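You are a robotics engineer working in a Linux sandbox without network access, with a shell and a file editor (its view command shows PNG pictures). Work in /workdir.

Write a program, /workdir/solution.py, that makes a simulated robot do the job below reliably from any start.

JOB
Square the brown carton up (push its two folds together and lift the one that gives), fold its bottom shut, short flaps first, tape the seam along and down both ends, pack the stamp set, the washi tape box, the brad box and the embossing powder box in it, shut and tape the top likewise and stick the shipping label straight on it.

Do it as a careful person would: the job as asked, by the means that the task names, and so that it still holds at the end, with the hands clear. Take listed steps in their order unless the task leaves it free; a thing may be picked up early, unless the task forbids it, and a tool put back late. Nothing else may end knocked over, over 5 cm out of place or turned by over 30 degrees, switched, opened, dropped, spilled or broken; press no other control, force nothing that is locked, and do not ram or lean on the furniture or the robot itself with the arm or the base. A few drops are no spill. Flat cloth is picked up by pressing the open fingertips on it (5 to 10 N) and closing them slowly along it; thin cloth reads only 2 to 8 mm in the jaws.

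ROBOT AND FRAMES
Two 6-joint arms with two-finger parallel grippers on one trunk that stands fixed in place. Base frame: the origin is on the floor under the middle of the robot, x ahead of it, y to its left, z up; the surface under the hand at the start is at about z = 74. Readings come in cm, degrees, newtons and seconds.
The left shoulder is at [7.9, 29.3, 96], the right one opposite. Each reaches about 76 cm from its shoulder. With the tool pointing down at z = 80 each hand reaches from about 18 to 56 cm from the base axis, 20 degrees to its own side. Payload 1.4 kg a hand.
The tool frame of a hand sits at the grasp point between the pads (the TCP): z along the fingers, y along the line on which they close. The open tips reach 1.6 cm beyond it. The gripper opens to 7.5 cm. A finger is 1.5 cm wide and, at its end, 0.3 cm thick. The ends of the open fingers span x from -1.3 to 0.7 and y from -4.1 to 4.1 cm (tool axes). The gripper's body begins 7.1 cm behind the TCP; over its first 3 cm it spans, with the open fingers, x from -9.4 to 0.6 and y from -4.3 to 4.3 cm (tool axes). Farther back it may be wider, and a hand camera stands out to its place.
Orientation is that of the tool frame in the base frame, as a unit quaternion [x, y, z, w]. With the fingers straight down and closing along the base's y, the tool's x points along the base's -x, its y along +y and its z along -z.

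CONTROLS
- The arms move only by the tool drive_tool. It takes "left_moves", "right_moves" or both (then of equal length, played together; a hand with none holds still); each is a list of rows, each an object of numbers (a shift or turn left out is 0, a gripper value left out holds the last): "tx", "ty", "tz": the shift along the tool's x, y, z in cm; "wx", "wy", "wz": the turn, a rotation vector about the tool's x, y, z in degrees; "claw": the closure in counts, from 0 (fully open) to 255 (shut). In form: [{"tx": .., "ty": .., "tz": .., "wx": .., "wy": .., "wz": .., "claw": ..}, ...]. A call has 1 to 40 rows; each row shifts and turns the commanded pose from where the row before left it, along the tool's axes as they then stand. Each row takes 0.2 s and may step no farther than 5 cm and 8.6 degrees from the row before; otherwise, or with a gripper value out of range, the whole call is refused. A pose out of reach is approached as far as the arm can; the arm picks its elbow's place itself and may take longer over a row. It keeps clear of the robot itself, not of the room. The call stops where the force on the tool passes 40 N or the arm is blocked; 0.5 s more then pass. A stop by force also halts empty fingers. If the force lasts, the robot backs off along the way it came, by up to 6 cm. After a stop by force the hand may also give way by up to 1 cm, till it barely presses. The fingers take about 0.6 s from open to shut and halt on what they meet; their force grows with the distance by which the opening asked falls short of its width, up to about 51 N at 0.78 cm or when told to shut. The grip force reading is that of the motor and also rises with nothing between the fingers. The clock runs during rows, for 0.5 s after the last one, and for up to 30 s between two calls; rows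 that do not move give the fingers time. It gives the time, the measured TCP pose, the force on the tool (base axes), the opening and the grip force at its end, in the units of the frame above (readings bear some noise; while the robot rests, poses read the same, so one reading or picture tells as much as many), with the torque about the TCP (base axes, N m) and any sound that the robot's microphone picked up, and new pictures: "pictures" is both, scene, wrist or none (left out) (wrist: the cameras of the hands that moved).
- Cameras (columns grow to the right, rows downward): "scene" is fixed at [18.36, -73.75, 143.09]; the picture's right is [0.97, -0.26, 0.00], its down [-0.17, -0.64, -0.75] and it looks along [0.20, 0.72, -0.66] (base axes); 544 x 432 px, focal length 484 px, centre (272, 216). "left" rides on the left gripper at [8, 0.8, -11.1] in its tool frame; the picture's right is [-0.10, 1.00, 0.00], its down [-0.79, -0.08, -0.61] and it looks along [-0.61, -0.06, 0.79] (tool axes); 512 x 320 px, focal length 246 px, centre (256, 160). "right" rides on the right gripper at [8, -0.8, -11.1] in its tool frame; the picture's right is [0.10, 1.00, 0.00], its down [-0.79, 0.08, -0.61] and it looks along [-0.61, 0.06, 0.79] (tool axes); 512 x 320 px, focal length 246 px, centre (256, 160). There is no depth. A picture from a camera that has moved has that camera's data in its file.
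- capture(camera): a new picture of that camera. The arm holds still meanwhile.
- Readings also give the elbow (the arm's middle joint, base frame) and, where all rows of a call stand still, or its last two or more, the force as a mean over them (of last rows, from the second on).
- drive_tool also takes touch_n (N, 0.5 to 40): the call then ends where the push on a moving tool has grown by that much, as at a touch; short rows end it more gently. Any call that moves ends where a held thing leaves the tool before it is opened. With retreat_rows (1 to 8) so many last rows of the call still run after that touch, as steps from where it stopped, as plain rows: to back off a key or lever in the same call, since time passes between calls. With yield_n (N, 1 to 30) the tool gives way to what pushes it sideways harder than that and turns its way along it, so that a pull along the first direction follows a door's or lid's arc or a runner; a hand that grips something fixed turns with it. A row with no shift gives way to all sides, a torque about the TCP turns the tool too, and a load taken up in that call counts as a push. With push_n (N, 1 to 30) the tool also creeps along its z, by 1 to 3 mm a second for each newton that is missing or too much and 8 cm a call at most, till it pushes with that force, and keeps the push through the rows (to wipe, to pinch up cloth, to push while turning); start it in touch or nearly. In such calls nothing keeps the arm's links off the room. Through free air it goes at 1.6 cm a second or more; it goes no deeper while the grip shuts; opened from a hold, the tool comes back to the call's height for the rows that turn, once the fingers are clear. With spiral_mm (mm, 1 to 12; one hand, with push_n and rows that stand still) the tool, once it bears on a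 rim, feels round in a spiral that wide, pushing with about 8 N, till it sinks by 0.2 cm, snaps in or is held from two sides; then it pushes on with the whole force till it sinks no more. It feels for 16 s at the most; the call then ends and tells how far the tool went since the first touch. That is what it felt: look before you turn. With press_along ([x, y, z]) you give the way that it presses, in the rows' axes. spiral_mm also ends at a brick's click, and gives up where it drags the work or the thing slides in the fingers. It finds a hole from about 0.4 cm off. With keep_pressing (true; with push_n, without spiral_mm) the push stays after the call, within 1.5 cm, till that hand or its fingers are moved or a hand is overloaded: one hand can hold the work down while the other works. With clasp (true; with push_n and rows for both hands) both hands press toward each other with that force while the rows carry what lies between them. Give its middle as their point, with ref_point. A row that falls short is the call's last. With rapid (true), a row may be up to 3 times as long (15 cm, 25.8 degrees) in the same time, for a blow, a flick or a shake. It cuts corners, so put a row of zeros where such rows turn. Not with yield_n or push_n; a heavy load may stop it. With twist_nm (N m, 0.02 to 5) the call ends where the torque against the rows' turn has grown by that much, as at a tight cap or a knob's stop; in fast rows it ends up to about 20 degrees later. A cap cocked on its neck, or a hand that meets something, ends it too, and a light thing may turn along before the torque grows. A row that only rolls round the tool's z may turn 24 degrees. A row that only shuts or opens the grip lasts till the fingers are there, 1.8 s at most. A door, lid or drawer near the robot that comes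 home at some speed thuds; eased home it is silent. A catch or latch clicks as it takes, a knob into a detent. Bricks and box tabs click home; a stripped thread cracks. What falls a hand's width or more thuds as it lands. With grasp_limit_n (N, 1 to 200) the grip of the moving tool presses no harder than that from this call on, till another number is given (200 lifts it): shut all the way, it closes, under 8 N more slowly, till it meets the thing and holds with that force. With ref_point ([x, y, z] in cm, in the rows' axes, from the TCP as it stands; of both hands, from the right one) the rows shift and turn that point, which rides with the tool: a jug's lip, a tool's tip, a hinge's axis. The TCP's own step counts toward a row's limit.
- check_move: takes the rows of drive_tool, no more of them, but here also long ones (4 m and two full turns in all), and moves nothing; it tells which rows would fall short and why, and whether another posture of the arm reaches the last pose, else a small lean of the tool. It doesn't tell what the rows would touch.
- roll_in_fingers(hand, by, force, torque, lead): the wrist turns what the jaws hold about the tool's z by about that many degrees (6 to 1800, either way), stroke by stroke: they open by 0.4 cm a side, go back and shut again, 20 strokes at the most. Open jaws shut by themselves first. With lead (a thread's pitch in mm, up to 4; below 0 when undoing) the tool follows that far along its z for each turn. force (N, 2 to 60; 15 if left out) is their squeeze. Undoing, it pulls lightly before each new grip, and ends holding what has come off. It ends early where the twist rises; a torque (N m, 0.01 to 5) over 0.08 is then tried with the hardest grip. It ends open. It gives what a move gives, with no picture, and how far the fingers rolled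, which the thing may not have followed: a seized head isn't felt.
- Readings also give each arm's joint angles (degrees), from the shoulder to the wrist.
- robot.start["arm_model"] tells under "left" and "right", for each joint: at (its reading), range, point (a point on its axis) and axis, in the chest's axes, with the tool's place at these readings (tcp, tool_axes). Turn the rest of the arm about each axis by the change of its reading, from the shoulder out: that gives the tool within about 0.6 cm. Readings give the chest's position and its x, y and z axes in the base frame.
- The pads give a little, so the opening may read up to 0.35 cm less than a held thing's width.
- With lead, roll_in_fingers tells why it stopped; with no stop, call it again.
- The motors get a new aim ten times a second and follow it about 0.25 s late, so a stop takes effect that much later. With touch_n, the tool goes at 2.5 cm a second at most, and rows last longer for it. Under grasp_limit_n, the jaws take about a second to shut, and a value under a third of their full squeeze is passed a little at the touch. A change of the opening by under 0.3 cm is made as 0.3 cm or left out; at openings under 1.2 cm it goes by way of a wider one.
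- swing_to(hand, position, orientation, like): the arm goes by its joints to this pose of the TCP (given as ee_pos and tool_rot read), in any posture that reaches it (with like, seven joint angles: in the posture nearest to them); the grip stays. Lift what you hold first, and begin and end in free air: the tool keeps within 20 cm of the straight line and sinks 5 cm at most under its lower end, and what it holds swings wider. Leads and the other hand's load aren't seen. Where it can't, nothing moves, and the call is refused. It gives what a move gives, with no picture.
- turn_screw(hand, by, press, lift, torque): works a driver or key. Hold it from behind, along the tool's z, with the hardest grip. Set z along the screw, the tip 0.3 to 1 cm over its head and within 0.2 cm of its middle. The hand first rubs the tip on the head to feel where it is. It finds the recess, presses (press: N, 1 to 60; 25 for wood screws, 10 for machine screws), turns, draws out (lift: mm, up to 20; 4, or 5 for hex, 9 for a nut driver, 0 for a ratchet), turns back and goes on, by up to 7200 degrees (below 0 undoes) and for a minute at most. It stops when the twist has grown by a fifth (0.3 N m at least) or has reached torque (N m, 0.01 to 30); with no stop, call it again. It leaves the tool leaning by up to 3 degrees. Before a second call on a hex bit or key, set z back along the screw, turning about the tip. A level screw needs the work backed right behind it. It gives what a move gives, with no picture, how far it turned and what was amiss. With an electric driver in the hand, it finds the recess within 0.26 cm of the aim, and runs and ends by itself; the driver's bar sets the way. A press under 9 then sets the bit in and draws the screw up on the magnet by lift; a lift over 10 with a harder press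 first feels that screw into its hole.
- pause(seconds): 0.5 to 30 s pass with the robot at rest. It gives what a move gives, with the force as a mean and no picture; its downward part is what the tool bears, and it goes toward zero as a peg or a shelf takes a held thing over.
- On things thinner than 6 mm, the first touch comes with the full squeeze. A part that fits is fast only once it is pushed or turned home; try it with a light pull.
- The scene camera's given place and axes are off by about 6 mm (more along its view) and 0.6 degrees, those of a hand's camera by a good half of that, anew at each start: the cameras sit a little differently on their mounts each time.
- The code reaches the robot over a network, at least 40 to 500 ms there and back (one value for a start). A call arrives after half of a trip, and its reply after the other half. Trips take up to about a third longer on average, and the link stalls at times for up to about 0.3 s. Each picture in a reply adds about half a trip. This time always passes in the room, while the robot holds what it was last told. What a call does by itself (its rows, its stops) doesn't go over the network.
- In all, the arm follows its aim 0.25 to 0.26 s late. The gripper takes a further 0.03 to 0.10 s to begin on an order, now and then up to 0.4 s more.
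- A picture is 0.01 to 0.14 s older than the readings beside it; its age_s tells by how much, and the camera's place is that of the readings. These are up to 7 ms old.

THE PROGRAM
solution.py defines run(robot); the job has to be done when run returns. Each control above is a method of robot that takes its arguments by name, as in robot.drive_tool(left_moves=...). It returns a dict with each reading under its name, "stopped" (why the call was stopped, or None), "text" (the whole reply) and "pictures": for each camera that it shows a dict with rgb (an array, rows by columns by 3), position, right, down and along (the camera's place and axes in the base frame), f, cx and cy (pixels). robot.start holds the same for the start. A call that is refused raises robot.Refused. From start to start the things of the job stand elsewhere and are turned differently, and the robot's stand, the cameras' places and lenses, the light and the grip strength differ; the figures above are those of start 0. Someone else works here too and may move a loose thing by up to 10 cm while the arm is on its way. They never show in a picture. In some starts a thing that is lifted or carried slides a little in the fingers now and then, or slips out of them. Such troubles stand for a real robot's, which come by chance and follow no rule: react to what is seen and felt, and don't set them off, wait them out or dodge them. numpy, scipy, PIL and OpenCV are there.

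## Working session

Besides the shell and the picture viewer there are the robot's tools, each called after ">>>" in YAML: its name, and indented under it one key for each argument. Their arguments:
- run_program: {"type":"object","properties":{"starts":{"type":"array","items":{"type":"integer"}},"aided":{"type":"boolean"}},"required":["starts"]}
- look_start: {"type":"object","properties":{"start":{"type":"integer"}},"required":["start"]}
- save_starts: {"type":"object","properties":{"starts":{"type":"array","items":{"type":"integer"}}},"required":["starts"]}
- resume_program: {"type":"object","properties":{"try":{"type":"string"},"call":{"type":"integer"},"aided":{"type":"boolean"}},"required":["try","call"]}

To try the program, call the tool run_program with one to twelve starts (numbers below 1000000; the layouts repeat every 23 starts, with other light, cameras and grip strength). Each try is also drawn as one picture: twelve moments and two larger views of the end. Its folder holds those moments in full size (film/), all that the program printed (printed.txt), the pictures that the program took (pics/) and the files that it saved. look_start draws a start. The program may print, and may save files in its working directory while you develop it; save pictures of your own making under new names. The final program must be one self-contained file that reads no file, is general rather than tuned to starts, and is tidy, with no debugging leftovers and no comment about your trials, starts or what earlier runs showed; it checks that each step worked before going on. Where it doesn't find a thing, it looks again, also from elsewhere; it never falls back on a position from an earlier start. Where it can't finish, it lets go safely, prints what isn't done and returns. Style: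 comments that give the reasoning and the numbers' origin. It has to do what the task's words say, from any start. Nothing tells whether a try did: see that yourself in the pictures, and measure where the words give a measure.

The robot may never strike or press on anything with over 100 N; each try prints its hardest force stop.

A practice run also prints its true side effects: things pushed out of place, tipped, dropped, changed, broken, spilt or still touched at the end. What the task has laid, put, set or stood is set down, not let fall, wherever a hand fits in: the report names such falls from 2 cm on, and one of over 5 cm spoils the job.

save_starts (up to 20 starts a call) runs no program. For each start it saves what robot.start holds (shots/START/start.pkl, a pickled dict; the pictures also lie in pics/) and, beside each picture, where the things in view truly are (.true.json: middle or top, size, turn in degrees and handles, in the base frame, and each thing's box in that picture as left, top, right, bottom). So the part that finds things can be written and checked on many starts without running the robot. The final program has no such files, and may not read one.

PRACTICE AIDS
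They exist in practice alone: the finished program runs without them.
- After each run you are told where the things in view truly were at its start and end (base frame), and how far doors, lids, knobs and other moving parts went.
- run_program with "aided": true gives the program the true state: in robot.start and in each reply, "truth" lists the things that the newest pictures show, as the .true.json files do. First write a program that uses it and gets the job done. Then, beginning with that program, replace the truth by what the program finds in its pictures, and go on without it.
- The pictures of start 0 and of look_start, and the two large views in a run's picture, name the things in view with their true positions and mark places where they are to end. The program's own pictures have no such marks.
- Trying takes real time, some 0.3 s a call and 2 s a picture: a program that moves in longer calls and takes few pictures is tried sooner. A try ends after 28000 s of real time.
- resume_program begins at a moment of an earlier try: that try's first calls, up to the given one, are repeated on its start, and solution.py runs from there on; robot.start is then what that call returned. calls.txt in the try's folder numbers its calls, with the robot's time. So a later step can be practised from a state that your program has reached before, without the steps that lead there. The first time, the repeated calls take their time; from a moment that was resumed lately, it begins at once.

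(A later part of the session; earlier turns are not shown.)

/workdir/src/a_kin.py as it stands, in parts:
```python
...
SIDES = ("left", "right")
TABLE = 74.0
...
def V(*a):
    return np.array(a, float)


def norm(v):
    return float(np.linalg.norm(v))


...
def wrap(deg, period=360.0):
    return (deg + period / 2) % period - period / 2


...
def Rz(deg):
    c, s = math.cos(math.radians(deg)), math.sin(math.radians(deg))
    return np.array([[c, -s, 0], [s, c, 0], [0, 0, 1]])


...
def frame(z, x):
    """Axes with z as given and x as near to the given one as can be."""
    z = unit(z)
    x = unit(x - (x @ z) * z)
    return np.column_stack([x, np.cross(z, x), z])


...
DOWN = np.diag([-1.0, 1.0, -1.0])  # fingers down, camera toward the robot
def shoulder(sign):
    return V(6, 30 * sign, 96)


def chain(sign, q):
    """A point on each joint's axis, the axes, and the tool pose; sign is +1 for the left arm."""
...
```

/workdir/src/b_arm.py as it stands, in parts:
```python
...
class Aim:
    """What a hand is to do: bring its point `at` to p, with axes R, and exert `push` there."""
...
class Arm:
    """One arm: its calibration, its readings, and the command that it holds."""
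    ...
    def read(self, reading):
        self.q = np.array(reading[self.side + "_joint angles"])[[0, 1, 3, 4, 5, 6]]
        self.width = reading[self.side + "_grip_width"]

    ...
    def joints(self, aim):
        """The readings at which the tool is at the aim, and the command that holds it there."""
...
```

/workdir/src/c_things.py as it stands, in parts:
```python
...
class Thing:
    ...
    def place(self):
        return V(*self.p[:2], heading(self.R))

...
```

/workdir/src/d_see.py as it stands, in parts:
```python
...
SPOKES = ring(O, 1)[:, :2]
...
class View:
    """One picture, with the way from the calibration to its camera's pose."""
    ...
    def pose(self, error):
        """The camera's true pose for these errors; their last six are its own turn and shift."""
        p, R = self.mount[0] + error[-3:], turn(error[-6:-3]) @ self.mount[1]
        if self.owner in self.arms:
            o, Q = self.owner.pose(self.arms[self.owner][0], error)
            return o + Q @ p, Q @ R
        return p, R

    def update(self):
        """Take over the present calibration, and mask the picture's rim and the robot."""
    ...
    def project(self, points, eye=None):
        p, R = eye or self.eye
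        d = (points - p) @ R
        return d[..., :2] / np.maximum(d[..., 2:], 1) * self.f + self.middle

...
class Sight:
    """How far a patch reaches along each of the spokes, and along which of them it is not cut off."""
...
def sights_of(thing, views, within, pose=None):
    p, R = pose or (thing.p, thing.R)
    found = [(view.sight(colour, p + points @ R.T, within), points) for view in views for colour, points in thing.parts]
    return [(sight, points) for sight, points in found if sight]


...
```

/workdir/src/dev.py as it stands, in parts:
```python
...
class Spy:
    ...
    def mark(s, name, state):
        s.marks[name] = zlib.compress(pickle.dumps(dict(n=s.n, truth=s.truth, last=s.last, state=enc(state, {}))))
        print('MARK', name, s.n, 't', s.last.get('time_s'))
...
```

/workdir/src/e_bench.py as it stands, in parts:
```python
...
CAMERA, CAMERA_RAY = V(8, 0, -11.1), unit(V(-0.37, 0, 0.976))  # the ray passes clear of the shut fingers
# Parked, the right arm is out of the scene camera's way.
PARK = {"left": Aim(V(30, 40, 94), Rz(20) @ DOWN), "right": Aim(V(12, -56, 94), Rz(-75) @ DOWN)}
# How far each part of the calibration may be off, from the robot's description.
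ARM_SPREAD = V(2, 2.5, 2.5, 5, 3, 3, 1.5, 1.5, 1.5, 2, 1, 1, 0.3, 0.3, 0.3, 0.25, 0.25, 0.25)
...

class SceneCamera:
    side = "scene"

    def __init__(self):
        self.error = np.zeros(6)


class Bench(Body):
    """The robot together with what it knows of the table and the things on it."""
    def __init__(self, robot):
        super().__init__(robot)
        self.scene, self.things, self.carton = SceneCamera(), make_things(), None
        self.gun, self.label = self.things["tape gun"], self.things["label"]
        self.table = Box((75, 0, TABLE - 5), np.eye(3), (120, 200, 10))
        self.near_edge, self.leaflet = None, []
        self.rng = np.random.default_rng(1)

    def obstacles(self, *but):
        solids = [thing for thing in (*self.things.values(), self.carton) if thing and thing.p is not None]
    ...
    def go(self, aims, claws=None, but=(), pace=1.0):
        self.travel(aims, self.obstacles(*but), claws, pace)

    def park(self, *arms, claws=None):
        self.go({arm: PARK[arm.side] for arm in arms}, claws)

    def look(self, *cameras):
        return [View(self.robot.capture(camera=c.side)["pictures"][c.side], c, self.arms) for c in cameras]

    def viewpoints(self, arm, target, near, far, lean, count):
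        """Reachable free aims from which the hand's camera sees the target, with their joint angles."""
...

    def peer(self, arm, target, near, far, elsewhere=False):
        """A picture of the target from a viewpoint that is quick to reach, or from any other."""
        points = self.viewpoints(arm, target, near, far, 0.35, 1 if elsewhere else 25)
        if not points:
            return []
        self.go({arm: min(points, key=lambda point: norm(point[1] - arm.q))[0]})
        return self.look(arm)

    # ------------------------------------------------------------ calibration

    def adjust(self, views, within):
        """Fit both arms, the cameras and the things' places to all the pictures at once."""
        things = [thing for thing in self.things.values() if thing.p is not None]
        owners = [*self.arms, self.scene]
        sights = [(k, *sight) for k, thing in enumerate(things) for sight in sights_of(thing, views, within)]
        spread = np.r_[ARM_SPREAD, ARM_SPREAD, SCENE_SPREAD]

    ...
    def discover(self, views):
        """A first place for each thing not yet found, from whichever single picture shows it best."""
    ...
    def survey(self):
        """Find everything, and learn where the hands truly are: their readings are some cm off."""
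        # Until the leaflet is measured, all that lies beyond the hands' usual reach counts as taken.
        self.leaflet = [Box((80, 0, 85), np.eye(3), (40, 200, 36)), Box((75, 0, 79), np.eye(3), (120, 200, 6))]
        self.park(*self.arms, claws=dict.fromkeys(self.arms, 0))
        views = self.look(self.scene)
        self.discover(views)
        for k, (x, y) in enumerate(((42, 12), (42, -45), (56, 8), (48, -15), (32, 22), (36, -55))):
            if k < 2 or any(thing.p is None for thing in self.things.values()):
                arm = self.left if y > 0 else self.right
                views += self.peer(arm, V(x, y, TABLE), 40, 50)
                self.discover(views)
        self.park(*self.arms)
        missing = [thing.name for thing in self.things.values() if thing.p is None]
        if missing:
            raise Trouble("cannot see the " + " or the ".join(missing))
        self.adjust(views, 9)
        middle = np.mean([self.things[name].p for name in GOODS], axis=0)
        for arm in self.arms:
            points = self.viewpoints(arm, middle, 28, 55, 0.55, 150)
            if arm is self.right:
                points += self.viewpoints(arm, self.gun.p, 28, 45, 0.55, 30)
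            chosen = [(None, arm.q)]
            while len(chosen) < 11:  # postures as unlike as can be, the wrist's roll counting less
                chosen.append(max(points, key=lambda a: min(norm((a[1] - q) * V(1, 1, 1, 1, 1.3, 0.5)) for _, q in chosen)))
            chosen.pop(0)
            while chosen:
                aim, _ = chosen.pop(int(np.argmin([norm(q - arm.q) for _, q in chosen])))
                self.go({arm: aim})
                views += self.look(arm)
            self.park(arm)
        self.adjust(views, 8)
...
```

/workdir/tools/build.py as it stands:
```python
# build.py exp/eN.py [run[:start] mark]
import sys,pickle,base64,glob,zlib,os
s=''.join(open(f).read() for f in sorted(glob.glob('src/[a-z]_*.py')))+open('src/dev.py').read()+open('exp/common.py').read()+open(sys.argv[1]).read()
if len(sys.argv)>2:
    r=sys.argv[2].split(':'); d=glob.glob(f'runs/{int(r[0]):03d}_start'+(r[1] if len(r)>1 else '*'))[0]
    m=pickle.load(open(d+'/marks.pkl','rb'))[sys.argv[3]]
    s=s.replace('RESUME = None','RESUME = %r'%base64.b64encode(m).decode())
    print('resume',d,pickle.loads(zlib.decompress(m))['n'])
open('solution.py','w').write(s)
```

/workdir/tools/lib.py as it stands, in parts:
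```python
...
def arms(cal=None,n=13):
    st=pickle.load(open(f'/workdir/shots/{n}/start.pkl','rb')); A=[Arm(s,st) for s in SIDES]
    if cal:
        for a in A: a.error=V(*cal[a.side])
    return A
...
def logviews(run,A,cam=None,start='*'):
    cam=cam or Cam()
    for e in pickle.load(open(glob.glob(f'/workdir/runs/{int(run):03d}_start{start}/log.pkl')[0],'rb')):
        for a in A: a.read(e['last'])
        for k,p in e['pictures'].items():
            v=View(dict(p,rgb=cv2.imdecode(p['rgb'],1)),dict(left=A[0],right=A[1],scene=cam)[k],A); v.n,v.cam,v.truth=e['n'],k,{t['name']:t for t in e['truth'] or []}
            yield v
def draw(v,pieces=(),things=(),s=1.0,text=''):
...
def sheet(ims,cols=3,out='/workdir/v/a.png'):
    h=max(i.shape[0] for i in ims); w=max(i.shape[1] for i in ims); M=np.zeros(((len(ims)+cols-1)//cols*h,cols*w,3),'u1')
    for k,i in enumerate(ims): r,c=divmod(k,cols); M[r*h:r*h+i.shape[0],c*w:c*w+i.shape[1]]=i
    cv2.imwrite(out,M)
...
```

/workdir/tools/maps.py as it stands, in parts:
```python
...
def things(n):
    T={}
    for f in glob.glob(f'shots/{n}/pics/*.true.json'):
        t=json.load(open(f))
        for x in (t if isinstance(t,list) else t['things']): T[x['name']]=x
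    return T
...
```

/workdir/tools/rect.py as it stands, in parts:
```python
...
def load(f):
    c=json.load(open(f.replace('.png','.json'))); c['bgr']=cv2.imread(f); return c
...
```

>>> run_program:
  starts: [13,2]
  aided: true

```text
start 13: the program ran to its end; ended at 99 s after 49 calls; force stops 0; side effects: none; picture: runs/062_start13/film.png
truly, at the start (base frame, cm): brown carton middle [36.8, -6.3, 74.2], turned -91.0 degrees; stamp set middle [31.6, 10.8, 75.5], turned -42.0 degrees; brown carton inside top [32.6, -6.2, 81.3], turned -91.0 degrees; washi tape box middle [28.4, 20.3, 75.9], turned 1.0 degrees; brad box middle [46.5, 8.0, 75.2], turned 86.0 degrees; embossing powder box middle [46.3, 18.0, 75.7], turned 12.0 degrees; shipping label middle [56.2, 17.2, 81.5], turned -87.0 degrees; brown carton left bottom flap middle [28.9, -3.1, 74.8], turned to 0.0 degrees (shut 90.0, open 0.0); brown carton front bottom flap middle [28.4, -6.1, 74.2], turned to 0.0 degrees (shut 90.0, open 0.0); brown carton back bottom flap middle [28.1, -20.1, 75.1], turned to 0.0 degrees (shut 90.0, open 0.0); brown carton left wall middle [36.9, -3.3, 74.8], turned to 2.0 degrees (shut 90.0, open 0.0); brown carton right bottom flap middle [28.4, -23.1, 74.4], turned to -0.0 degrees (shut 90.0, open 0.0); brown carton back wall middle [36.5, -20.3, 75.1], turned to 178.0 degrees (shut 90.0, open 0.0); brown carton right wall middle [36.4, -23.3, 74.4], turned to 2.0 degrees (shut 90.0, open 0.0); brown carton left top flap middle [44.9, -3.5, 74.8], turned to 0.0 degrees (shut 90.0, open 0.0); brown carton front top flap middle [45.2, -6.5, 74.2], turned to 0.0 degrees (shut 90.0, open 0.0)
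truly, at the end (base frame, cm): brown carton middle [36.8, -6.3, 74.2], turned -91.0 degrees; stamp set middle [31.6, 10.8, 75.5], turned -42.0 degrees; brown carton inside top [32.6, -6.2, 81.3], turned -91.0 degrees; washi tape box middle [28.4, 20.3, 75.9], turned 1.0 degrees; brad box middle [46.5, 8.0, 75.2], turned 86.0 degrees; embossing powder box middle [46.3, 18.0, 75.7], turned 12.0 degrees; shipping label middle [56.2, 17.2, 81.5], turned -87.0 degrees; folded purple t-shirt middle [33.5, -71.9, 77.0], turned -89.0 degrees; folded purple t-shirt middle [34.1, -71.4, 75.0], turned -91.0 degrees; red tape gun middle [42.4, -41.9, 76.9], turned 10.0 degrees; label feeder middle [58.8, 17.3, 77.7], turned -87.0 degrees; brown carton right bottom flap middle [28.4, -23.1, 74.4], turned to -0.0 degrees (shut 90.0, open 0.0); brown carton back bottom flap middle [28.1, -20.1, 75.1], turned to 0.0 degrees (shut 90.0, open 0.0); brown carton right wall middle [36.4, -23.3, 74.4], turned to 2.0 degrees (shut 90.0, open 0.0)
truly, parts that move: brown carton left bottom flap turns from 90 (shut) to 0 (open) degrees: 0 at the start, 0 to 0 on the way, 0 at the end; brown carton front bottom flap turns from 90 (shut) to 0 (open) degrees: 0 at the start, 0 to 0 on the way, 0 at the end; brown carton back bottom flap turns from 90 (shut) to 0 (open) degrees: 0 at the start, 0 to 0 on the way, 0 at the end; brown carton left wall turns from 90 (shut) to 0 (open) degrees: 2 at the start, 2 to 2 on the way, 2 at the end; brown carton right bottom flap turns from 90 (shut) to 0 (open) degrees: -0 at the start, -0 to -0 on the way, -0 at the end; brown carton back wall turns from 90 (shut) to 0 (open) degrees: 178 at the start, 178 to 178 on the way, 178 at the end; brown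 carton right wall turns from 90 (shut) to 0 (open) degrees: 2 at the start, 2 to 2 on the way, 2 at the end; brown carton left top flap turns from 90 (shut) to 0 (open) degrees: 0 at the start, 0 to 0 on the way, 0 at the end
dict_values([np.float64(34.48106466453961), np.float64(24.78125128592113), np.float64(6.141648691038665)])
left [ 0.02  0.56  0.79  4.15 -0.29 -0.86 -0.25 -0.44 -0.01  3.13  0.37 -0.39 -0.24  0.21 -0.06  0.19  0.31 -1.48]
right [-0.14  1.31 -0.24 -5.64 -0.88  1.67 -0.54 -0.8  -0.08 -1.44 -0.3   0.22  0.32 -0.06 -0.06  0.18  0.3  -1.15]
scene [-0.   -0.1   0.27 -0.11 -0.04  1.59]
stamp set [ 32.29  10.91 -41.47] [0.69 0.11 0.53]
washi tape box [28.96 20.8   0.75] [ 0.56  0.5  -0.25]
brad box [ 47.7    8.11 -93.54] [   1.2     0.11 -179.54]
embossing powder box [47.45 18.44 11.77] [ 1.15  0.44 -0.23]
tape gun [ 43.42 -42.18  11.31] [ 1.02 -0.28  1.31]
label [57.47 17.51  3.05] [ 1.27  0.31 90.05]
MARK seen 49 t 98.9
.
.
.
.
.
.
.
.
.
.
.
.

start 2: the program ran to its end; ended at 24 s after 18 calls; force stops 0; side effects: none; picture: runs/062_start2/film.png
truly, at the start (base frame, cm): stamp set middle [29.1, 4.6, 75.5], turned 161.0 degrees; brown carton inside top [25.3, -15.5, 81.3], turned -68.0 degrees; washi tape box middle [23.1, 16.6, 75.9], turned -5.0 degrees; brad box middle [41.5, 8.3, 75.2], turned -69.0 degrees; embossing powder box middle [49.5, -10.8, 75.7], turned -55.0 degrees; shipping label middle [53.1, 12.2, 81.5], turned -93.0 degrees; brown carton back wall middle [34.5, -26.9, 75.1], turned to 178.0 degrees (shut 90.0, open 0.0); brown carton back top flap middle [42.2, -23.7, 75.1], turned to 0.0 degrees (shut 90.0, open 0.0); brown carton back bottom flap middle [26.7, -30.1, 75.1], turned to 0.0 degrees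 (shut 90.0, open 0.0); brown carton left wall middle [28.0, -11.1, 74.8], turned to 2.0 degrees (shut 90.0, open 0.0); brown carton front top flap middle [36.9, -10.7, 74.2], turned to 0.0 degrees (shut 90.0, open 0.0); brown carton left top flap middle [35.4, -8.1, 74.8], turned to 0.0 degrees (shut 90.0, open 0.0); brown carton front bottom flap middle [21.4, -17.1, 74.2], turned to 0.0 degrees (shut 90.0, open 0.0); brown carton left bottom flap middle [20.6, -14.2, 74.8], turned to 0.0 degrees (shut 90.0, open 0.0); red tape gun middle [37.4, -46.9, 76.9], turned 10.0 degrees; carton leaflet middle [65.8, -18.4, 87.3], turned -91.0 degrees
truly, at the end (base frame, cm): brad box middle [41.5, 8.3, 75.2], turned -69.0 degrees; embossing powder box middle [49.5, -10.8, 75.7], turned -55.0 degrees; shipping label middle [53.1, 12.2, 81.5], turned -93.0 degrees; folded purple t-shirt middle [28.5, -76.9, 77.0], turned -89.0 degrees; folded purple t-shirt middle [29.1, -76.4, 75.0], turned -91.0 degrees; red tape gun middle [37.4, -46.9, 76.9], turned 10.0 degrees; brown carton back bottom flap middle [26.7, -30.1, 75.1], turned to 0.0 degrees (shut 90.0, open 0.0); label feeder middle [55.7, 12.0, 77.7], turned -93.0 degrees; brown carton back wall middle [34.5, -26.9, 75.1], turned to 178.0 degrees (shut 90.0, open 0.0)
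truly, parts that move: brown carton back wall turns from 90 (shut) to 0 (open) degrees: 178 at the start, 178 to 178 on the way, 178 at the end; brown carton back top flap turns from 90 (shut) to 0 (open) degrees: 0 at the start, 0 to 0 on the way, 0 at the end; brown carton back bottom flap turns from 90 (shut) to 0 (open) degrees: 0 at the start, 0 to 0 on the way, 0 at the end; brown carton left wall turns from 90 (shut) to 0 (open) degrees: 2 at the start, 2 to 2 on the way, 2 at the end; brown carton front top flap turns from 90 (shut) to 0 (open) degrees: 0 at the start, 0 to 0 on the way, 0 at the end; brown carton left top flap turns from 90 (shut) to 0 (open) degrees: 0 at the start, 0 to 0 on the way, 0 at the end; brown carton front bottom flap turns from 90 (shut) to 0 (open) degrees: 0 at the start, 0 to 0 on the way, 0 at the end; brown carton left bottom flap turns from 90 (shut) to 0 (open) degrees: 0 at the start, 0 to 0 on the way, 0 at the end
Traceback (most recent call last):
  File "solution.py", line 1017, in run
    main(b)
    ~~~~^^^
  File "solution.py", line 1027, in main
    views=b.survey()
  File "solution.py", line 928, in survey
    raise Trouble("cannot see the " + " or the ".join(missing))
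<run_path>.Trouble: cannot see the stamp set or the washi tape box

.
.
.
.
.
.
.
.
.
.
.
.
```

```bash
cd /workdir; sed -i "s/        print('\\\\n'.join(\['.'\] \* 12))/        print('\\\\n'.join([''] * 40), '.')/" src/dev.py; cat > /tmp/t.py <<'E'
exec(open('/workdir/tools/lib.py').read())
A=arms(); ims=[draw(v,s=.6,text=str(v.n)) for v in logviews(62,A,start=2) if v.n][:5]
ims+=[draw(v,s=.6,text=str(v.n)) for v in logviews(62,A,start=13) if v.n][3:]
sheet([i[-200:] for i in ims],5)
E
python /tmp/t.py
```

```text
(no output)
```

View /workdir/v/a.png

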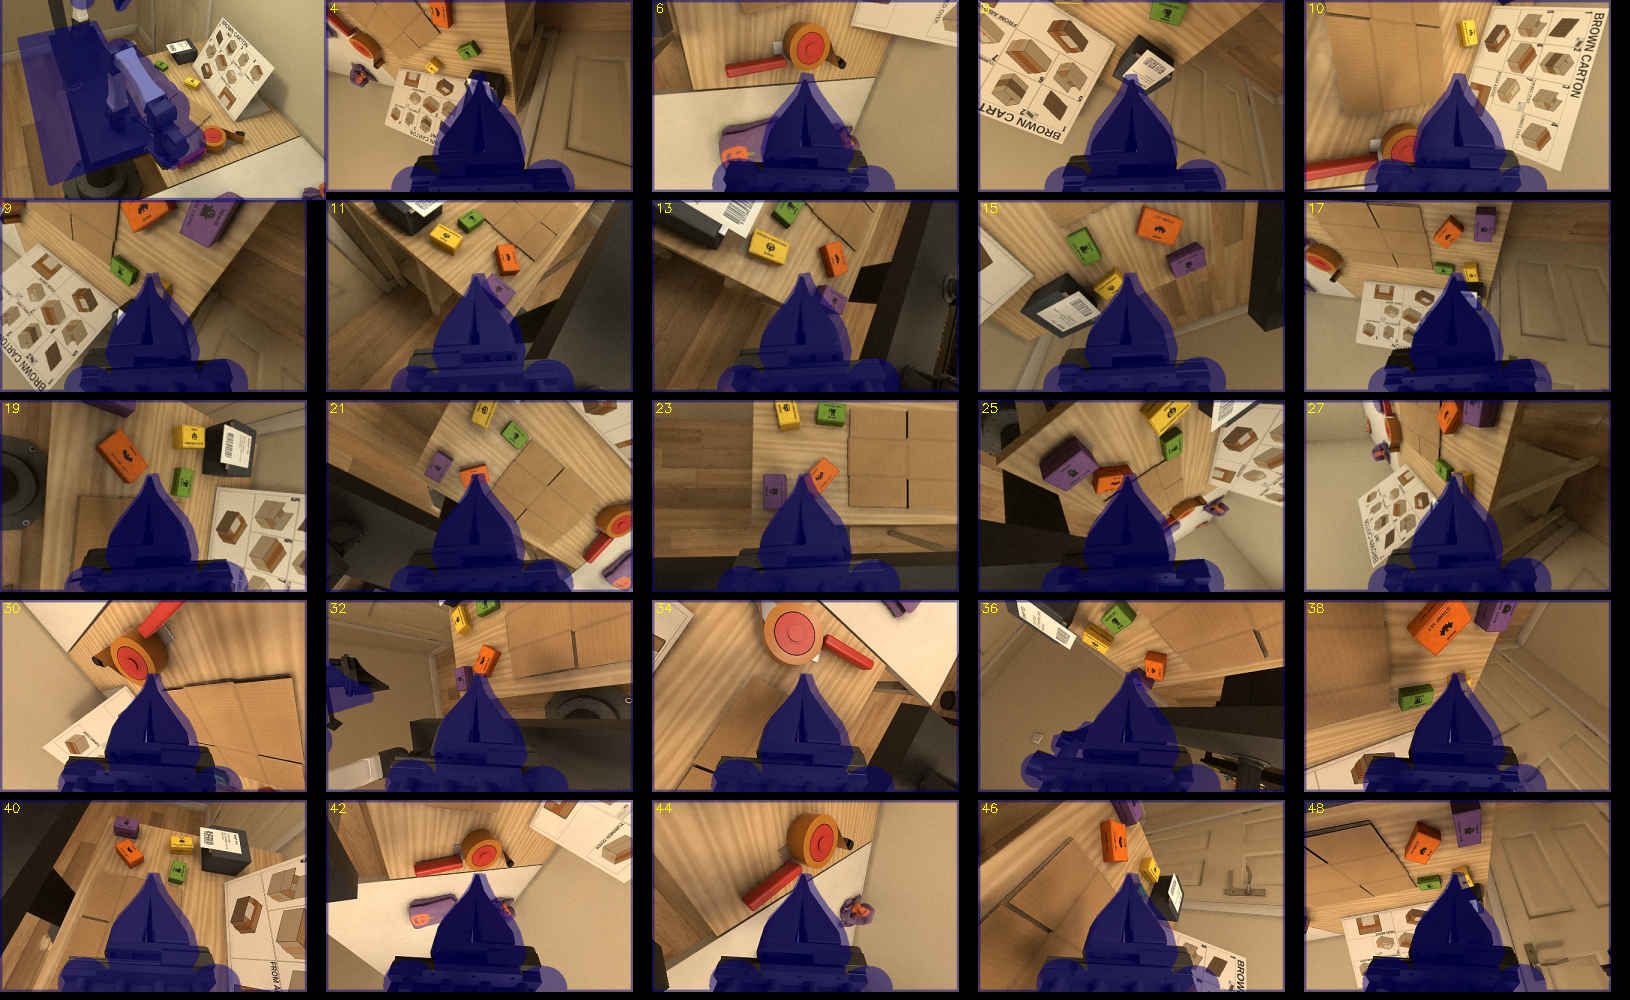

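```bash
cd /workdir; cat > /tmp/t.py <<'E'
exec(open('/workdir/tools/lib.py').read())
D=[]
for n in range(23):
    st=pickle.load(open(f'/workdir/shots/{n}/start.pkl','rb')); A=[Arm(s,st) for s in SIDES]; p=st['pictures']['scene']; o=[]
    for a in A:
        v=View(st['pictures'][a.side],a,A); g=cv2.GaussianBlur(v.rgb.astype('f4'),(0,0),1); P,R=a.pose(); d=[]
        for s in (1,-1):
            u=v.project(P+R@V(.3,s*3.9,1.6)); x,y=u.astype(int); w=g[y-22:y+22,x-22:x+22,0]; m=(w<(np.median(w[:8])+w.min())/2).astype('u1')
            k,lab,stt,ce=cv2.connectedComponentsWithStats(m); i=1+np.argmax(stt[1:,4]); ys,xs=np.nonzero(lab==i); t=ys.min(); d.append(V(xs[ys<t+4].mean()+x-22,t+y-22)-u)
        o.append(np.mean(d,0) if norm(d[0]-d[1])<7 else V(np.nan,np.nan))
    D.append(np.concatenate(o)); print(n,np.round(p['position']),round(p['f']),np.round(D[-1],1),end=' | ' if n%2==0 else '\n')
print(np.nanmean(D,0),np.nanstd(D,0))
E
python /tmp/t.py
```

```text
0 [ 18. -74. 143.] 484 [-2.7 -3.3 -3.  -1.9] | 1 [ 12. -80. 146.] 500 [ 1.9 -0.1  0.7 -2. ]
2 [ -16. -122.  192.] 594 [ 1.6 -2.3 -1.1 -1.9] | 3 [ 11. -13. 171.] 466 [nan nan nan nan]
4 [ 27.  51. 167.] 594 [ nan  nan -2.2 -0.1] | 5 [ 15.  52. 166.] 424 [ nan  nan -2.3 -0.2]
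6 [ 25. -72. 134.] 525 [nan nan nan nan] | 7 [ 13. -65. 156.] 500 [ 2.  -4.6  8.2 -3.8]
8 [ 23. -75. 150.] 520 [ 1.4 -1.2 -4.4 -2.7] | 9 [ 21. -81. 139.] 485 [nan nan 1.7 0.1]
10 [ 18. -68. 139.] 563 [-0.6 -6.6  6.9 -2.7] | 11 [  4.  45. 165.] 426 [ nan  nan -0.1 -5.1]
12 [   1. -104.  158.] 594 [nan nan 2.9 0.1] | 13 [  6. -91. 168.] 594 [ nan  nan -4.1 -7.8]
14 [  9.  52. 163.] 439 [ nan  nan  4.9 -0.7] | 15 [ 29.  63. 152.] 552 [-0.5 -4.7  0.8 -4.5]
16 [  14. -101.  169.] 594 [ 3.9 -6.9 -1.7 -7.8] | 17 [ -16. -159.  220.] 594 [nan nan 2.2 0.3]
18 [  5.  44. 166.] 431 [ nan  nan -1.   6.5] | 19 [ 18. -79. 140.] 525 [ nan  nan  1.  -3.3]
20 [ 29. -71. 142.] 504 [-3.2  1.5  3.  -2.1] | 21 [ 33. -74. 141.] 496 [ nan  nan  5.5 -3.1]
22 [ 28. -71. 139.] 473 [ nan  nan -4.3 -1.7] | [ 0.41 -3.14  0.64 -2.11] [2.22 2.71 3.56 2.98]
```

```bash
cd /workdir; cat >> tools/lib.py <<'E'
class R0: pass
TN={'label':'shipping label','tape gun':'red tape gun'}
def bench(run,start):
    r=R0(); r.start=pickle.load(open(f'/workdir/shots/{int(start)%23}/start.pkl','rb')); b=Bench(r)
    vs=list(logviews(run,b.arms,b.scene,start)); T={}
    for v in vs: T.update(v.truth)
    return b,vs,T
def truthplace(t,T):
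    u=T[TN.get(t.name,t.name)]; return V(*u['centre'][:2],u['yaw']+90*(t.name=='label'))
def gauge(b,T):
    P=np.array([t.place()[:2] for t in b.things.values()]); Q=np.array([truthplace(t,T)[:2] for t in b.things.values()])
    p,q=P-P.mean(0),Q-Q.mean(0); a=np.degrees(np.arctan2((p[:,0]*q[:,1]-p[:,1]*q[:,0]).sum(),(p*q).sum()))
    return (lambda x:Rz(a)@(x-V(*P.mean(0),0))+V(*Q.mean(0),0)),a
E
cat > /tmp/t.py <<'E'
exec(open('/workdir/tools/lib.py').read())
b,vs,T=bench(62,13); b.discover(vs[:4])
Sight.misfit0=Sight.misfit
def m(self,points,eye=None):
    off=((self.view.project(points,eye)@SPOKES.T).max(0)-self.reach)[self.valid]-1.0
    return off-off.mean()*self.valid.all()
Sight.misfit=m
t0=time.time()
for w in (9,4,2.5): print(b.adjust(vs,w).values(),time.time()-t0)
for o in (*b.arms,b.scene): print(o.side,o.error)
g,a=gauge(b,T); print(a)
for t in b.things.values():
    print(t.name,g(t.p)[:2]-truthplace(t,T)[:2],'%.1f'%wrap(t.place()[2]+a-truthplace(t,T)[2],180))
    for c,pts in t.parts:
        S=[s for s,p in sights_of(t,vs,2.5) if p is pts and s.valid.all()]
        O_=np.array([(s.view.project(t.p+pts@t.R.T)@SPOKES.T).max(0)-s.reach for s in S])
        print('    n',len(S),'off',O_.mean(1).round(1),'rms',(O_-O_.mean(1)[:,None]).std().round(2),'shift',(O_@SPOKES/12).std().round(2))
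sheet([draw(v,things=b.things.values(),s=1.5)[:260,100:660] for v in vs if v.n in (15,19,30,34,42,38)],3)
E
python /tmp/t.py
```

```text
dict_values([np.float64(41.106317500576615), np.float64(29.159471798832943), np.float64(11.44545408086274)]) 2.407402753829956
dict_values([np.float64(40.001575651782915), np.float64(28.120188954381362), np.float64(11.447250694779779)]) 3.025393009185791
dict_values([np.float64(39.971231286466775), np.float64(28.041752347518283), np.float64(11.45945247831151)]) 3.832921028137207
left [ 0.3   0.36  0.93  4.11 -0.31 -0.8  -0.41 -0.59 -0.17  2.93  0.5  -0.54 -0.21  0.18 -0.06  0.04  0.31 -1.06]
right [-0.23  1.18 -0.33 -5.34 -0.78  1.63 -0.76 -0.81 -0.13 -1.79 -0.14  0.26  0.12 -0.17 -0.03  0.13  0.16 -0.83]
scene [ 0.13  0.09  0.27 -0.07 -0.21  1.25]
0.10667715420942249
stamp set [-0.16  0.01] 0.3
    n 13 off [0.9 1.5 1.1 1.5 1.  1.5 1.2 2.  1.  0.8 0.7 0.9 1.5] rms 0.81 shift 0.59
washi tape box [-0.2   0.26] -0.4
    n 7 off [1.9 1.6 1.7 2.6 2.2 1.7 1.4] rms 0.83 shift 0.56
brad box [ 0.14 -0.03] 0.6
    n 10 off [1.5 1.6 1.7 1.7 1.8 1.5 1.7 1.3 1.8 1.9] rms 0.82 shift 0.6
embossing powder box [0.12 0.15] -0.3
    n 11 off [0.4 0.8 0.6 1.1 1.8 0.5 0.4 1.3 1.4 1.4 1.3] rms 0.95 shift 0.69
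tape gun [ 0.04 -0.41] 0.9
    n 10 off [-0.4 -0.3 -0.4  0.8  0.6  1.7  1.9 -1.6 -0.5 -0.9] rms 0.78 shift 0.6
    n 5 off [ 0.6  0.5  0.5  0.5 -0.3] rms 2.02 shift 1.67
label [0.07 0.02] -0.2
    n 6 off [ 0.6  0.2  0.3 -0.3 -0.4  0.8] rms 0.92 shift 0.77
```

View /workdir/v/a.png

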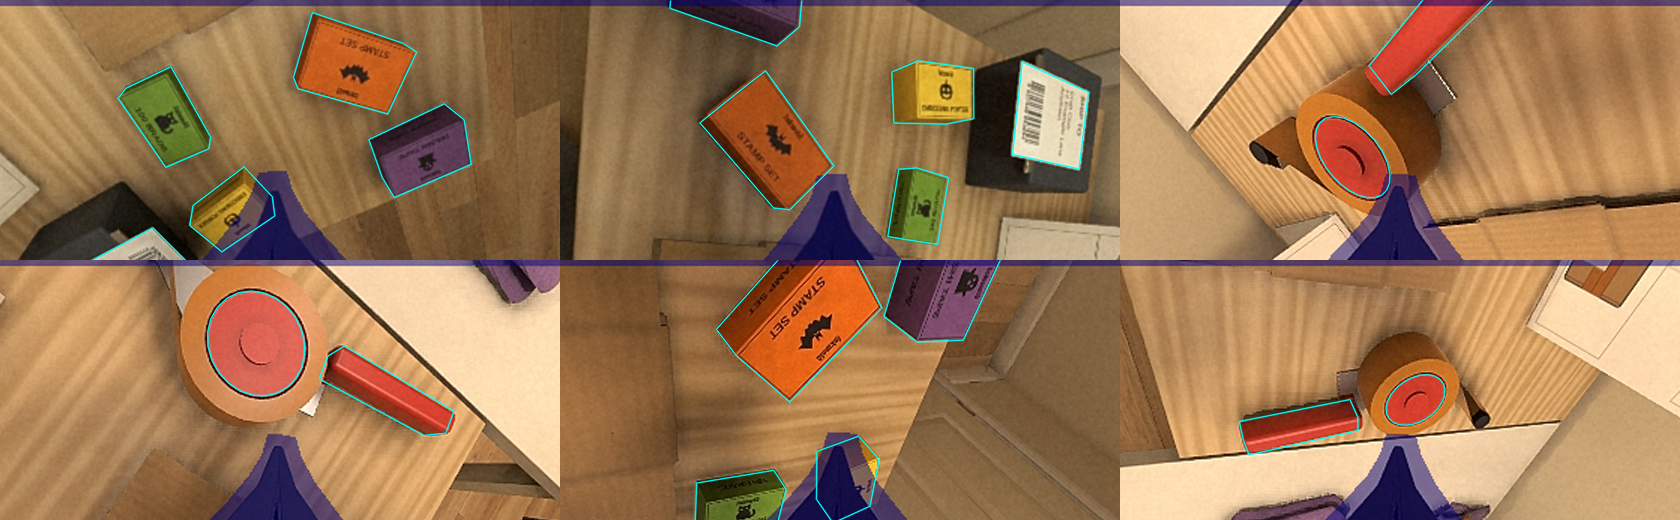

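```bash
cd /workdir; python - <<'E'
s=open('src/e_bench.py').read()
a=s.index("# Parked, the right"); b=s.index("# How far each part")
s=s[:a]+"SPOTS = np.array([(x, y, TABLE + 2) for x in range(22, 72, 4) for y in range(-58, 30, 4)], float)  # the hands' reach\n"+s[b:]
s=s.replace('''        self.go({arm: PARK[arm.side] for arm in arms}, claws)
''','''        self.go({arm: self.parking[arm] for arm in arms}, claws)

    def parking_place(self, arm, eye):
        """A place beside the table's middle where the arm hides little from the scene camera."""
        rays = np.linspace(eye, SPOTS[SPOTS[:, 1] > -45], 40)

        def hides(aim):
            balls = arm.balls(arm.joints(aim)[0])[-34:]
            return (cdist(rays.reshape(-1, 3), balls[:, :3]) < balls[:, 3] + 1.5).reshape(40, -1).any(0).sum()

        turns = [Rz(arm.sign * angle) for angle in range(15, 130, 15)]
        return min((Aim(shoulder(arm.sign) + R @ V(23, 0, -2), R @ DOWN) for R in turns), key=hides)
''')
s=s.replace('''        self.rng = np.random.default_rng(1)
''','''        self.rng = np.random.default_rng(1)
        self.parking = {arm: self.parking_place(arm, robot.start["pictures"]["scene"]["position"]) for arm in self.arms}
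''')
a=s.index("    def peer(self"); b=s.index("    # ------------------------------------------------------------ calibration")
s=s[:a]+'''    def peer(self, arm, points, near=30, far=48):
        """A picture of as many of the points as can be, from a viewpoint that is quick to reach."""
        choice = self.viewpoints(arm, points.mean(0), near, far, 0.4, 30)
        if not choice:
            return []
        self.go({arm: max(choice, key=lambda c: 400 * in_view(c[0], points).mean() - norm(c[1] - arm.q))[0]})
        return self.look(arm)

    def scan(self):
        """Pictures that go over the whole table, piece by piece."""
        left = SPOTS
        for _ in range(8):
            choice = [(in_view(aim, left), arm, aim) for spot in self.rng.choice(left, 6) for arm in self.arms
                      if arm.sign * spot[1] > -18 for aim, _ in self.viewpoints(arm, spot, 36, 56, 0.4, 4)]
            if not choice or len(left) < 8:
                return
            seen, arm, aim = max(choice, key=lambda c: c[0].sum())
            self.go({arm: aim})
            yield self.look(arm)
            self.park(arm)
            left = left[~seen]

'''+s[b:]
s=s.replace('''class SceneCamera:''','''def in_view(aim, points):
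    """Which points a hand's camera would show, well inside the picture and beside the shut fingers."""
    p, R = aim.pose()
    d = ((points - p) @ R - CAMERA) @ frame(V(-0.61, 0, 0.79), Y)
    u, v = 246 * d[:, :2].T / np.maximum(d[:, 2], 1)
    return (np.abs(u) < 230) & (-140 < v) & (v < 90) & (np.abs(u) > 48 + 0.8 * v) & (d[:, 2] < 62)


class SceneCamera:''')
a=s.index("        self.park(*self.arms, claws=dict"); b=s.index("        missing = [")
s=s[:a]+'''        views = [View(self.robot.start["pictures"][c.side], c, self.arms) for c in (self.scene, *self.arms)]
        self.park(*self.arms, claws=dict.fromkeys(self.arms, 0))
        views += self.look(self.scene)
        for more in itertools.chain([[]], self.scan()):
            views += more
            self.discover(views)
            if all(thing.p is not None for thing in self.things.values()):
                break
        self.park(*self.arms)
'''+s[b:]
a=s.index("        middle = np.mean(["); b=s.index("            chosen = [(None")
s=s[:a]+'''        marks = np.array([thing.p for thing in self.things.values()])
        for arm in self.arms:
            points = [c for c in self.viewpoints(arm, marks[:4].mean(0), 28, 55, 0.55, 200) if in_view(c[0], marks).sum() > 2]
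            if arm is self.right:
                points += self.viewpoints(arm, self.gun.p, 30, 45, 0.4, 6)
'''+s[b:]
s=s.replace("while len(chosen) < 11:","while len(chosen) < 15:")
open('src/e_bench.py','w').write(s)
E
cat > exp/e20.py <<'E'
def main(b):
    views=b.survey()
    b.robot.mark('seen',b)
E
python tools/build.py exp/e20.py; time python tools/dry.py 9 | grep -v '^[. ]*$'
```

```text
dict_values([np.float64(2.427099402398335), np.float64(3.545530557354816), np.float64(11.562303898966398)])
MARK seen 61 t 0.0
real	0m5.684s
user	0m6.876s
sys	0m0.117s
```

>>> run_program:
  starts: [2,4,17]
  aided: true

```text
start 2: the program ran to its end; ended at 165 s after 75 calls; force stops 0; side effects: none; picture: runs/063_start2/film.png
truly, at the start (base frame, cm): stamp set middle [29.1, 4.6, 75.5], turned 161.0 degrees; brown carton inside top [25.3, -15.5, 81.3], turned -68.0 degrees; washi tape box middle [23.1, 16.6, 75.9], turned -5.0 degrees; brad box middle [41.5, 8.3, 75.2], turned -69.0 degrees; embossing powder box middle [49.5, -10.8, 75.7], turned -55.0 degrees; shipping label middle [53.1, 12.2, 81.5], turned -93.0 degrees; brown carton back wall middle [34.5, -26.9, 75.1], turned to 178.0 degrees (shut 90.0, open 0.0); brown carton back top flap middle [42.2, -23.7, 75.1], turned to 0.0 degrees (shut 90.0, open 0.0); brown carton back bottom flap middle [26.7, -30.1, 75.1], turned to 0.0 degrees (shut 90.0, open 0.0); brown carton left wall middle [28.0, -11.1, 74.8], turned to 2.0 degrees (shut 90.0, open 0.0); brown carton front top flap middle [36.9, -10.7, 74.2], turned to 0.0 degrees (shut 90.0, open 0.0); brown carton left top flap middle [35.4, -8.1, 74.8], turned to 0.0 degrees (shut 90.0, open 0.0); brown carton front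 bottom flap middle [21.4, -17.1, 74.2], turned to 0.0 degrees (shut 90.0, open 0.0); brown carton left bottom flap middle [20.6, -14.2, 74.8], turned to 0.0 degrees (shut 90.0, open 0.0); red tape gun middle [37.4, -46.9, 76.9], turned 10.0 degrees; carton leaflet middle [65.8, -18.4, 87.3], turned -91.0 degrees
truly, at the end (base frame, cm): stamp set middle [29.1, 4.6, 75.5], turned 161.0 degrees; brown carton inside top [25.3, -15.5, 81.3], turned -68.0 degrees; washi tape box middle [23.1, 16.6, 75.9], turned -5.0 degrees; brad box middle [41.5, 8.3, 75.2], turned -69.0 degrees; embossing powder box middle [49.5, -10.8, 75.7], turned -55.0 degrees; shipping label middle [53.1, 12.2, 81.5], turned -93.0 degrees; label feeder middle [55.7, 12.0, 77.7], turned -93.0 degrees; brown carton back bottom flap middle [26.7, -30.1, 75.1], turned to 0.0 degrees (shut 90.0, open 0.0)
truly, parts that move: brown carton back wall turns from 90 (shut) to 0 (open) degrees: 178 at the start, 178 to 178 on the way, 178 at the end; brown carton back top flap turns from 90 (shut) to 0 (open) degrees: 0 at the start, 0 to 0 on the way, 0 at the end; brown carton back bottom flap turns from 90 (shut) to 0 (open) degrees: 0 at the start, 0 to 0 on the way, 0 at the end; brown carton left wall turns from 90 (shut) to 0 (open) degrees: 2 at the start, 2 to 2 on the way, 2 at the end; brown carton front top flap turns from 90 (shut) to 0 (open) degrees: 0 at the start, 0 to 0 on the way, 0 at the end; brown carton left top flap turns from 90 (shut) to 0 (open) degrees: 0 at the start, 0 to 0 on the way, 0 at the end; brown carton front bottom flap turns from 90 (shut) to 0 (open) degrees: 0 at the start, 0 to 0 on the way, 0 at the end; brown carton left bottom flap turns from 90 (shut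) to 0 (open) degrees: 0 at the start, 0 to 0 on the way, 0 at the end
dict_values([np.float64(55.33396320810966), np.float64(46.82912563753848), np.float64(8.868011911139712)])
Traceback (most recent call last):
  File "solution.py", line 1050, in run
    main(b)
    ~~~~^^^
  File "solution.py", line 1061, in main
    b.robot.mark('seen',b)
    ~~~~~~~~~~~~^^^^^^^^^^
  File "solution.py", line 1027, in mark
    s.marks[name] = zlib.compress(pickle.dumps(dict(n=s.n, truth=s.truth, last=s.last, state=enc(state, {}))))
                                  ~~~~~~~~~~~~^^^^^^^^^^^^^^^^^^^^^^^^^^^^^^^^^^^^^^^^^^^^^^^^^^^^^^^^^^^^^^^
_pickle.PicklingError: Can't pickle <class '<run_path>.Arm'>: import of module '<run_path>' failed








































 .

start 4: the program ran to its end; ended at 99 s after 64 calls; force stops 0; side effects: none; picture: runs/063_start4/film.png
truly, at the start (base frame, cm): brown carton middle [47.5, -17.9, 74.2], turned -93.0 degrees; stamp set middle [49.8, 0.1, 75.5], turned 96.0 degrees; brown carton inside top [43.3, -17.7, 81.3], turned -93.0 degrees; washi tape box middle [46.1, 9.4, 75.9], turned -21.0 degrees; brad box middle [59.7, -3.0, 75.2], turned -45.0 degrees; embossing powder box middle [56.8, 10.4, 75.7], turned 0.0 degrees; shipping label middle [71.3, 7.1, 81.5], turned -84.0 degrees; brown carton left bottom flap middle [39.7, -14.5, 74.8], turned to 0.0 degrees (shut 90.0, open 0.0); brown carton front bottom flap middle [39.2, -17.5, 74.2], turned to 0.0 degrees (shut 90.0, open 0.0); brown carton back bottom flap middle [38.5, -31.5, 75.1], turned to 0.0 degrees (shut 90.0, open 0.0); brown carton left wall middle [47.7, -14.9, 74.8], turned to 2.0 degrees (shut 90.0, open 0.0); brown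 carton back wall middle [46.9, -31.9, 75.1], turned to 178.0 degrees (shut 90.0, open 0.0); brown carton left top flap middle [55.7, -15.3, 74.8], turned to 0.0 degrees (shut 90.0, open 0.0); brown carton front top flap middle [55.9, -18.3, 74.2], turned to 0.0 degrees (shut 90.0, open 0.0); brown carton back top flap middle [55.2, -32.3, 75.1], turned to 0.0 degrees (shut 90.0, open 0.0)
truly, at the end (base frame, cm): brown carton middle [47.5, -17.9, 74.2], turned -93.0 degrees; stamp set middle [49.8, 0.1, 75.5], turned 96.0 degrees; brown carton inside top [43.3, -17.7, 81.3], turned -93.0 degrees; washi tape box middle [46.1, 9.4, 75.9], turned -21.0 degrees; brad box middle [59.7, -3.0, 75.2], turned -45.0 degrees; embossing powder box middle [56.8, 10.4, 75.7], turned 0.0 degrees; shipping label middle [71.3, 7.1, 81.5], turned -84.0 degrees; brown carton back bottom flap middle [38.5, -31.5, 75.1], turned to 0.0 degrees (shut 90.0, open 0.0); brown carton back wall middle [46.9, -31.9, 75.1], turned to 178.0 degrees (shut 90.0, open 0.0); brown carton front bottom flap middle [39.2, -17.5, 74.2], turned to 0.0 degrees (shut 90.0, open 0.0); brown carton left bottom flap middle [39.7, -14.5, 74.8], turned to 0.0 degrees (shut 90.0, open 0.0); brown carton back top flap middle [55.2, -32.3, 75.1], turned to 0.0 degrees (shut 90.0, open 0.0); brown carton left wall middle [47.7, -14.9, 74.8], turned to 2.0 degrees (shut 90.0, open 0.0); brown carton front top flap middle [55.9, -18.3, 74.2], turned to 0.0 degrees (shut 90.0, open 0.0); brown carton left top flap middle [55.7, -15.3, 74.8], turned to 0.0 degrees (shut 90.0, open 0.0); red tape gun middle [57.4, -51.9, 76.9], turned 10.0 degrees
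truly, parts that move: brown carton left bottom flap turns from 90 (shut) to 0 (open) degrees: 0 at the start, 0 to 0 on the way, 0 at the end; brown carton front bottom flap turns from 90 (shut) to 0 (open) degrees: 0 at the start, 0 to 0 on the way, 0 at the end; brown carton back bottom flap turns from 90 (shut) to 0 (open) degrees: 0 at the start, 0 to 0 on the way, 0 at the end; brown carton left wall turns from 90 (shut) to 0 (open) degrees: 2 at the start, 2 to 2 on the way, 2 at the end; brown carton back wall turns from 90 (shut) to 0 (open) degrees: 178 at the start, 178 to 178 on the way, 178 at the end; brown carton left top flap turns from 90 (shut) to 0 (open) degrees: 0 at the start, 0 to 0 on the way, 0 at the end; brown carton front top flap turns from 90 (shut) to 0 (open) degrees: 0 at the start, 0 to 0 on the way, 0 at the end; brown carton back top flap turns from 90 (shut) to 0 (open) degrees: 0 at the start, 0 to 0 on the way, 0 at the end
dict_values([np.float64(56.880052829352564), np.float64(46.544903908529484), np.float64(11.72502980943386)])
Traceback (most recent call last):
  File "solution.py", line 1050, in run
    main(b)
    ~~~~^^^
  File "solution.py", line 1061, in main
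    b.robot.mark('seen',b)
    ~~~~~~~~~~~~^^^^^^^^^^
  File "solution.py", line 1027, in mark
    s.marks[name] = zlib.compress(pickle.dumps(dict(n=s.n, truth=s.truth, last=s.last, state=enc(state, {}))))
                                  ~~~~~~~~~~~~^^^^^^^^^^^^^^^^^^^^^^^^^^^^^^^^^^^^^^^^^^^^^^^^^^^^^^^^^^^^^^^
_pickle.PicklingError: Can't pickle <class '<run_path>.Arm'>: import of module '<run_path>' failed








































 .

start 17: the program ran to its end; ended at 115 s after 64 calls; force stops 0; side effects: none; picture: runs/063_start17/film.png
truly, at the start (base frame, cm): brown carton middle [46.3, -11.8, 74.2], turned -80.0 degrees; stamp set middle [45.2, 7.3, 75.5], turned -13.0 degrees; brown carton inside top [42.1, -12.5, 81.3], turned -80.0 degrees; washi tape box middle [43.8, 16.3, 75.9], turned -77.0 degrees; brad box middle [55.3, 4.6, 75.2], turned -163.0 degrees; embossing powder box middle [55.7, 14.3, 75.7], turned 144.0 degrees; shipping label middle [69.5, 12.0, 81.5], turned -87.0 degrees; brown carton front bottom flap middle [38.0, -13.1, 74.2], turned to 0.0 degrees (shut 90.0, open 0.0); brown carton left bottom flap middle [37.9, -10.1, 74.8], turned to 0.0 degrees (shut 90.0, open 0.0); brown carton back bottom flap middle [40.3, -26.9, 75.1], turned to 0.0 degrees (shut 90.0, open 0.0); brown carton left wall middle [45.8, -8.8, 74.8], turned to 2.0 degrees (shut 90.0, open 0.0); brown carton back wall middle [48.6, -25.6, 75.1], turned to 178.0 degrees (shut 90.0, open 0.0); brown carton left top flap middle [53.7, -7.5, 74.8], turned to 0.0 degrees (shut 90.0, open 0.0); brown carton front top flap middle [54.6, -10.4, 74.2], turned to 0.0 degrees (shut 90.0, open 0.0); brown carton back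 top flap middle [56.9, -24.2, 75.1], turned to 0.0 degrees (shut 90.0, open 0.0); red tape gun middle [52.4, -46.9, 76.9], turned 10.0 degrees
truly, at the end (base frame, cm): brown carton middle [46.3, -11.8, 74.2], turned -80.0 degrees; stamp set middle [45.2, 7.3, 75.5], turned -13.0 degrees; brown carton inside top [42.1, -12.5, 81.3], turned -80.0 degrees; washi tape box middle [43.8, 16.3, 75.9], turned -77.0 degrees; brad box middle [55.3, 4.6, 75.2], turned -163.0 degrees; embossing powder box middle [55.7, 14.3, 75.7], turned 144.0 degrees; shipping label middle [69.5, 12.0, 81.5], turned -87.0 degrees
truly, parts that move: brown carton front bottom flap turns from 90 (shut) to 0 (open) degrees: 0 at the start, 0 to 0 on the way, 0 at the end; brown carton left bottom flap turns from 90 (shut) to 0 (open) degrees: 0 at the start, 0 to 0 on the way, 0 at the end; brown carton back bottom flap turns from 90 (shut) to 0 (open) degrees: 0 at the start, 0 to 0 on the way, 0 at the end; brown carton left wall turns from 90 (shut) to 0 (open) degrees: 2 at the start, 2 to 2 on the way, 2 at the end; brown carton back wall turns from 90 (shut) to 0 (open) degrees: 178 at the start, 178 to 178 on the way, 178 at the end; brown carton left top flap turns from 90 (shut) to 0 (open) degrees: 0 at the start, 0 to 0 on the way, 0 at the end; brown carton front top flap turns from 90 (shut) to 0 (open) degrees: 0 at the start, 0 to 0 on the way, 0 at the end; brown carton back top flap turns from 90 (shut) to 0 (open) degrees: 0 at the start, 0 to 0 on the way, 0 at the end
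dict_values([np.float64(57.389920921731054), np.float64(43.58193127584857), np.float64(8.940425786928014)])
Traceback (most recent call last):
  File "solution.py", line 1050, in run
    main(b)
    ~~~~^^^
  File "solution.py", line 1061, in main
    b.robot.mark('seen',b)
    ~~~~~~~~~~~~^^^^^^^^^^
  File "solution.py", line 1027, in mark
    s.marks[name] = zlib.compress(pickle.dumps(dict(n=s.n, truth=s.truth, last=s.last, state=enc(state, {}))))
                                  ~~~~~~~~~~~~^^^^^^^^^^^^^^^^^^^^^^^^^^^^^^^^^^^^^^^^^^^^^^^^^^^^^^^^^^^^^^^
_pickle.PicklingError: Can't pickle <class '<run_path>.Arm'>: import of module '<run_path>' failed








































 .
```

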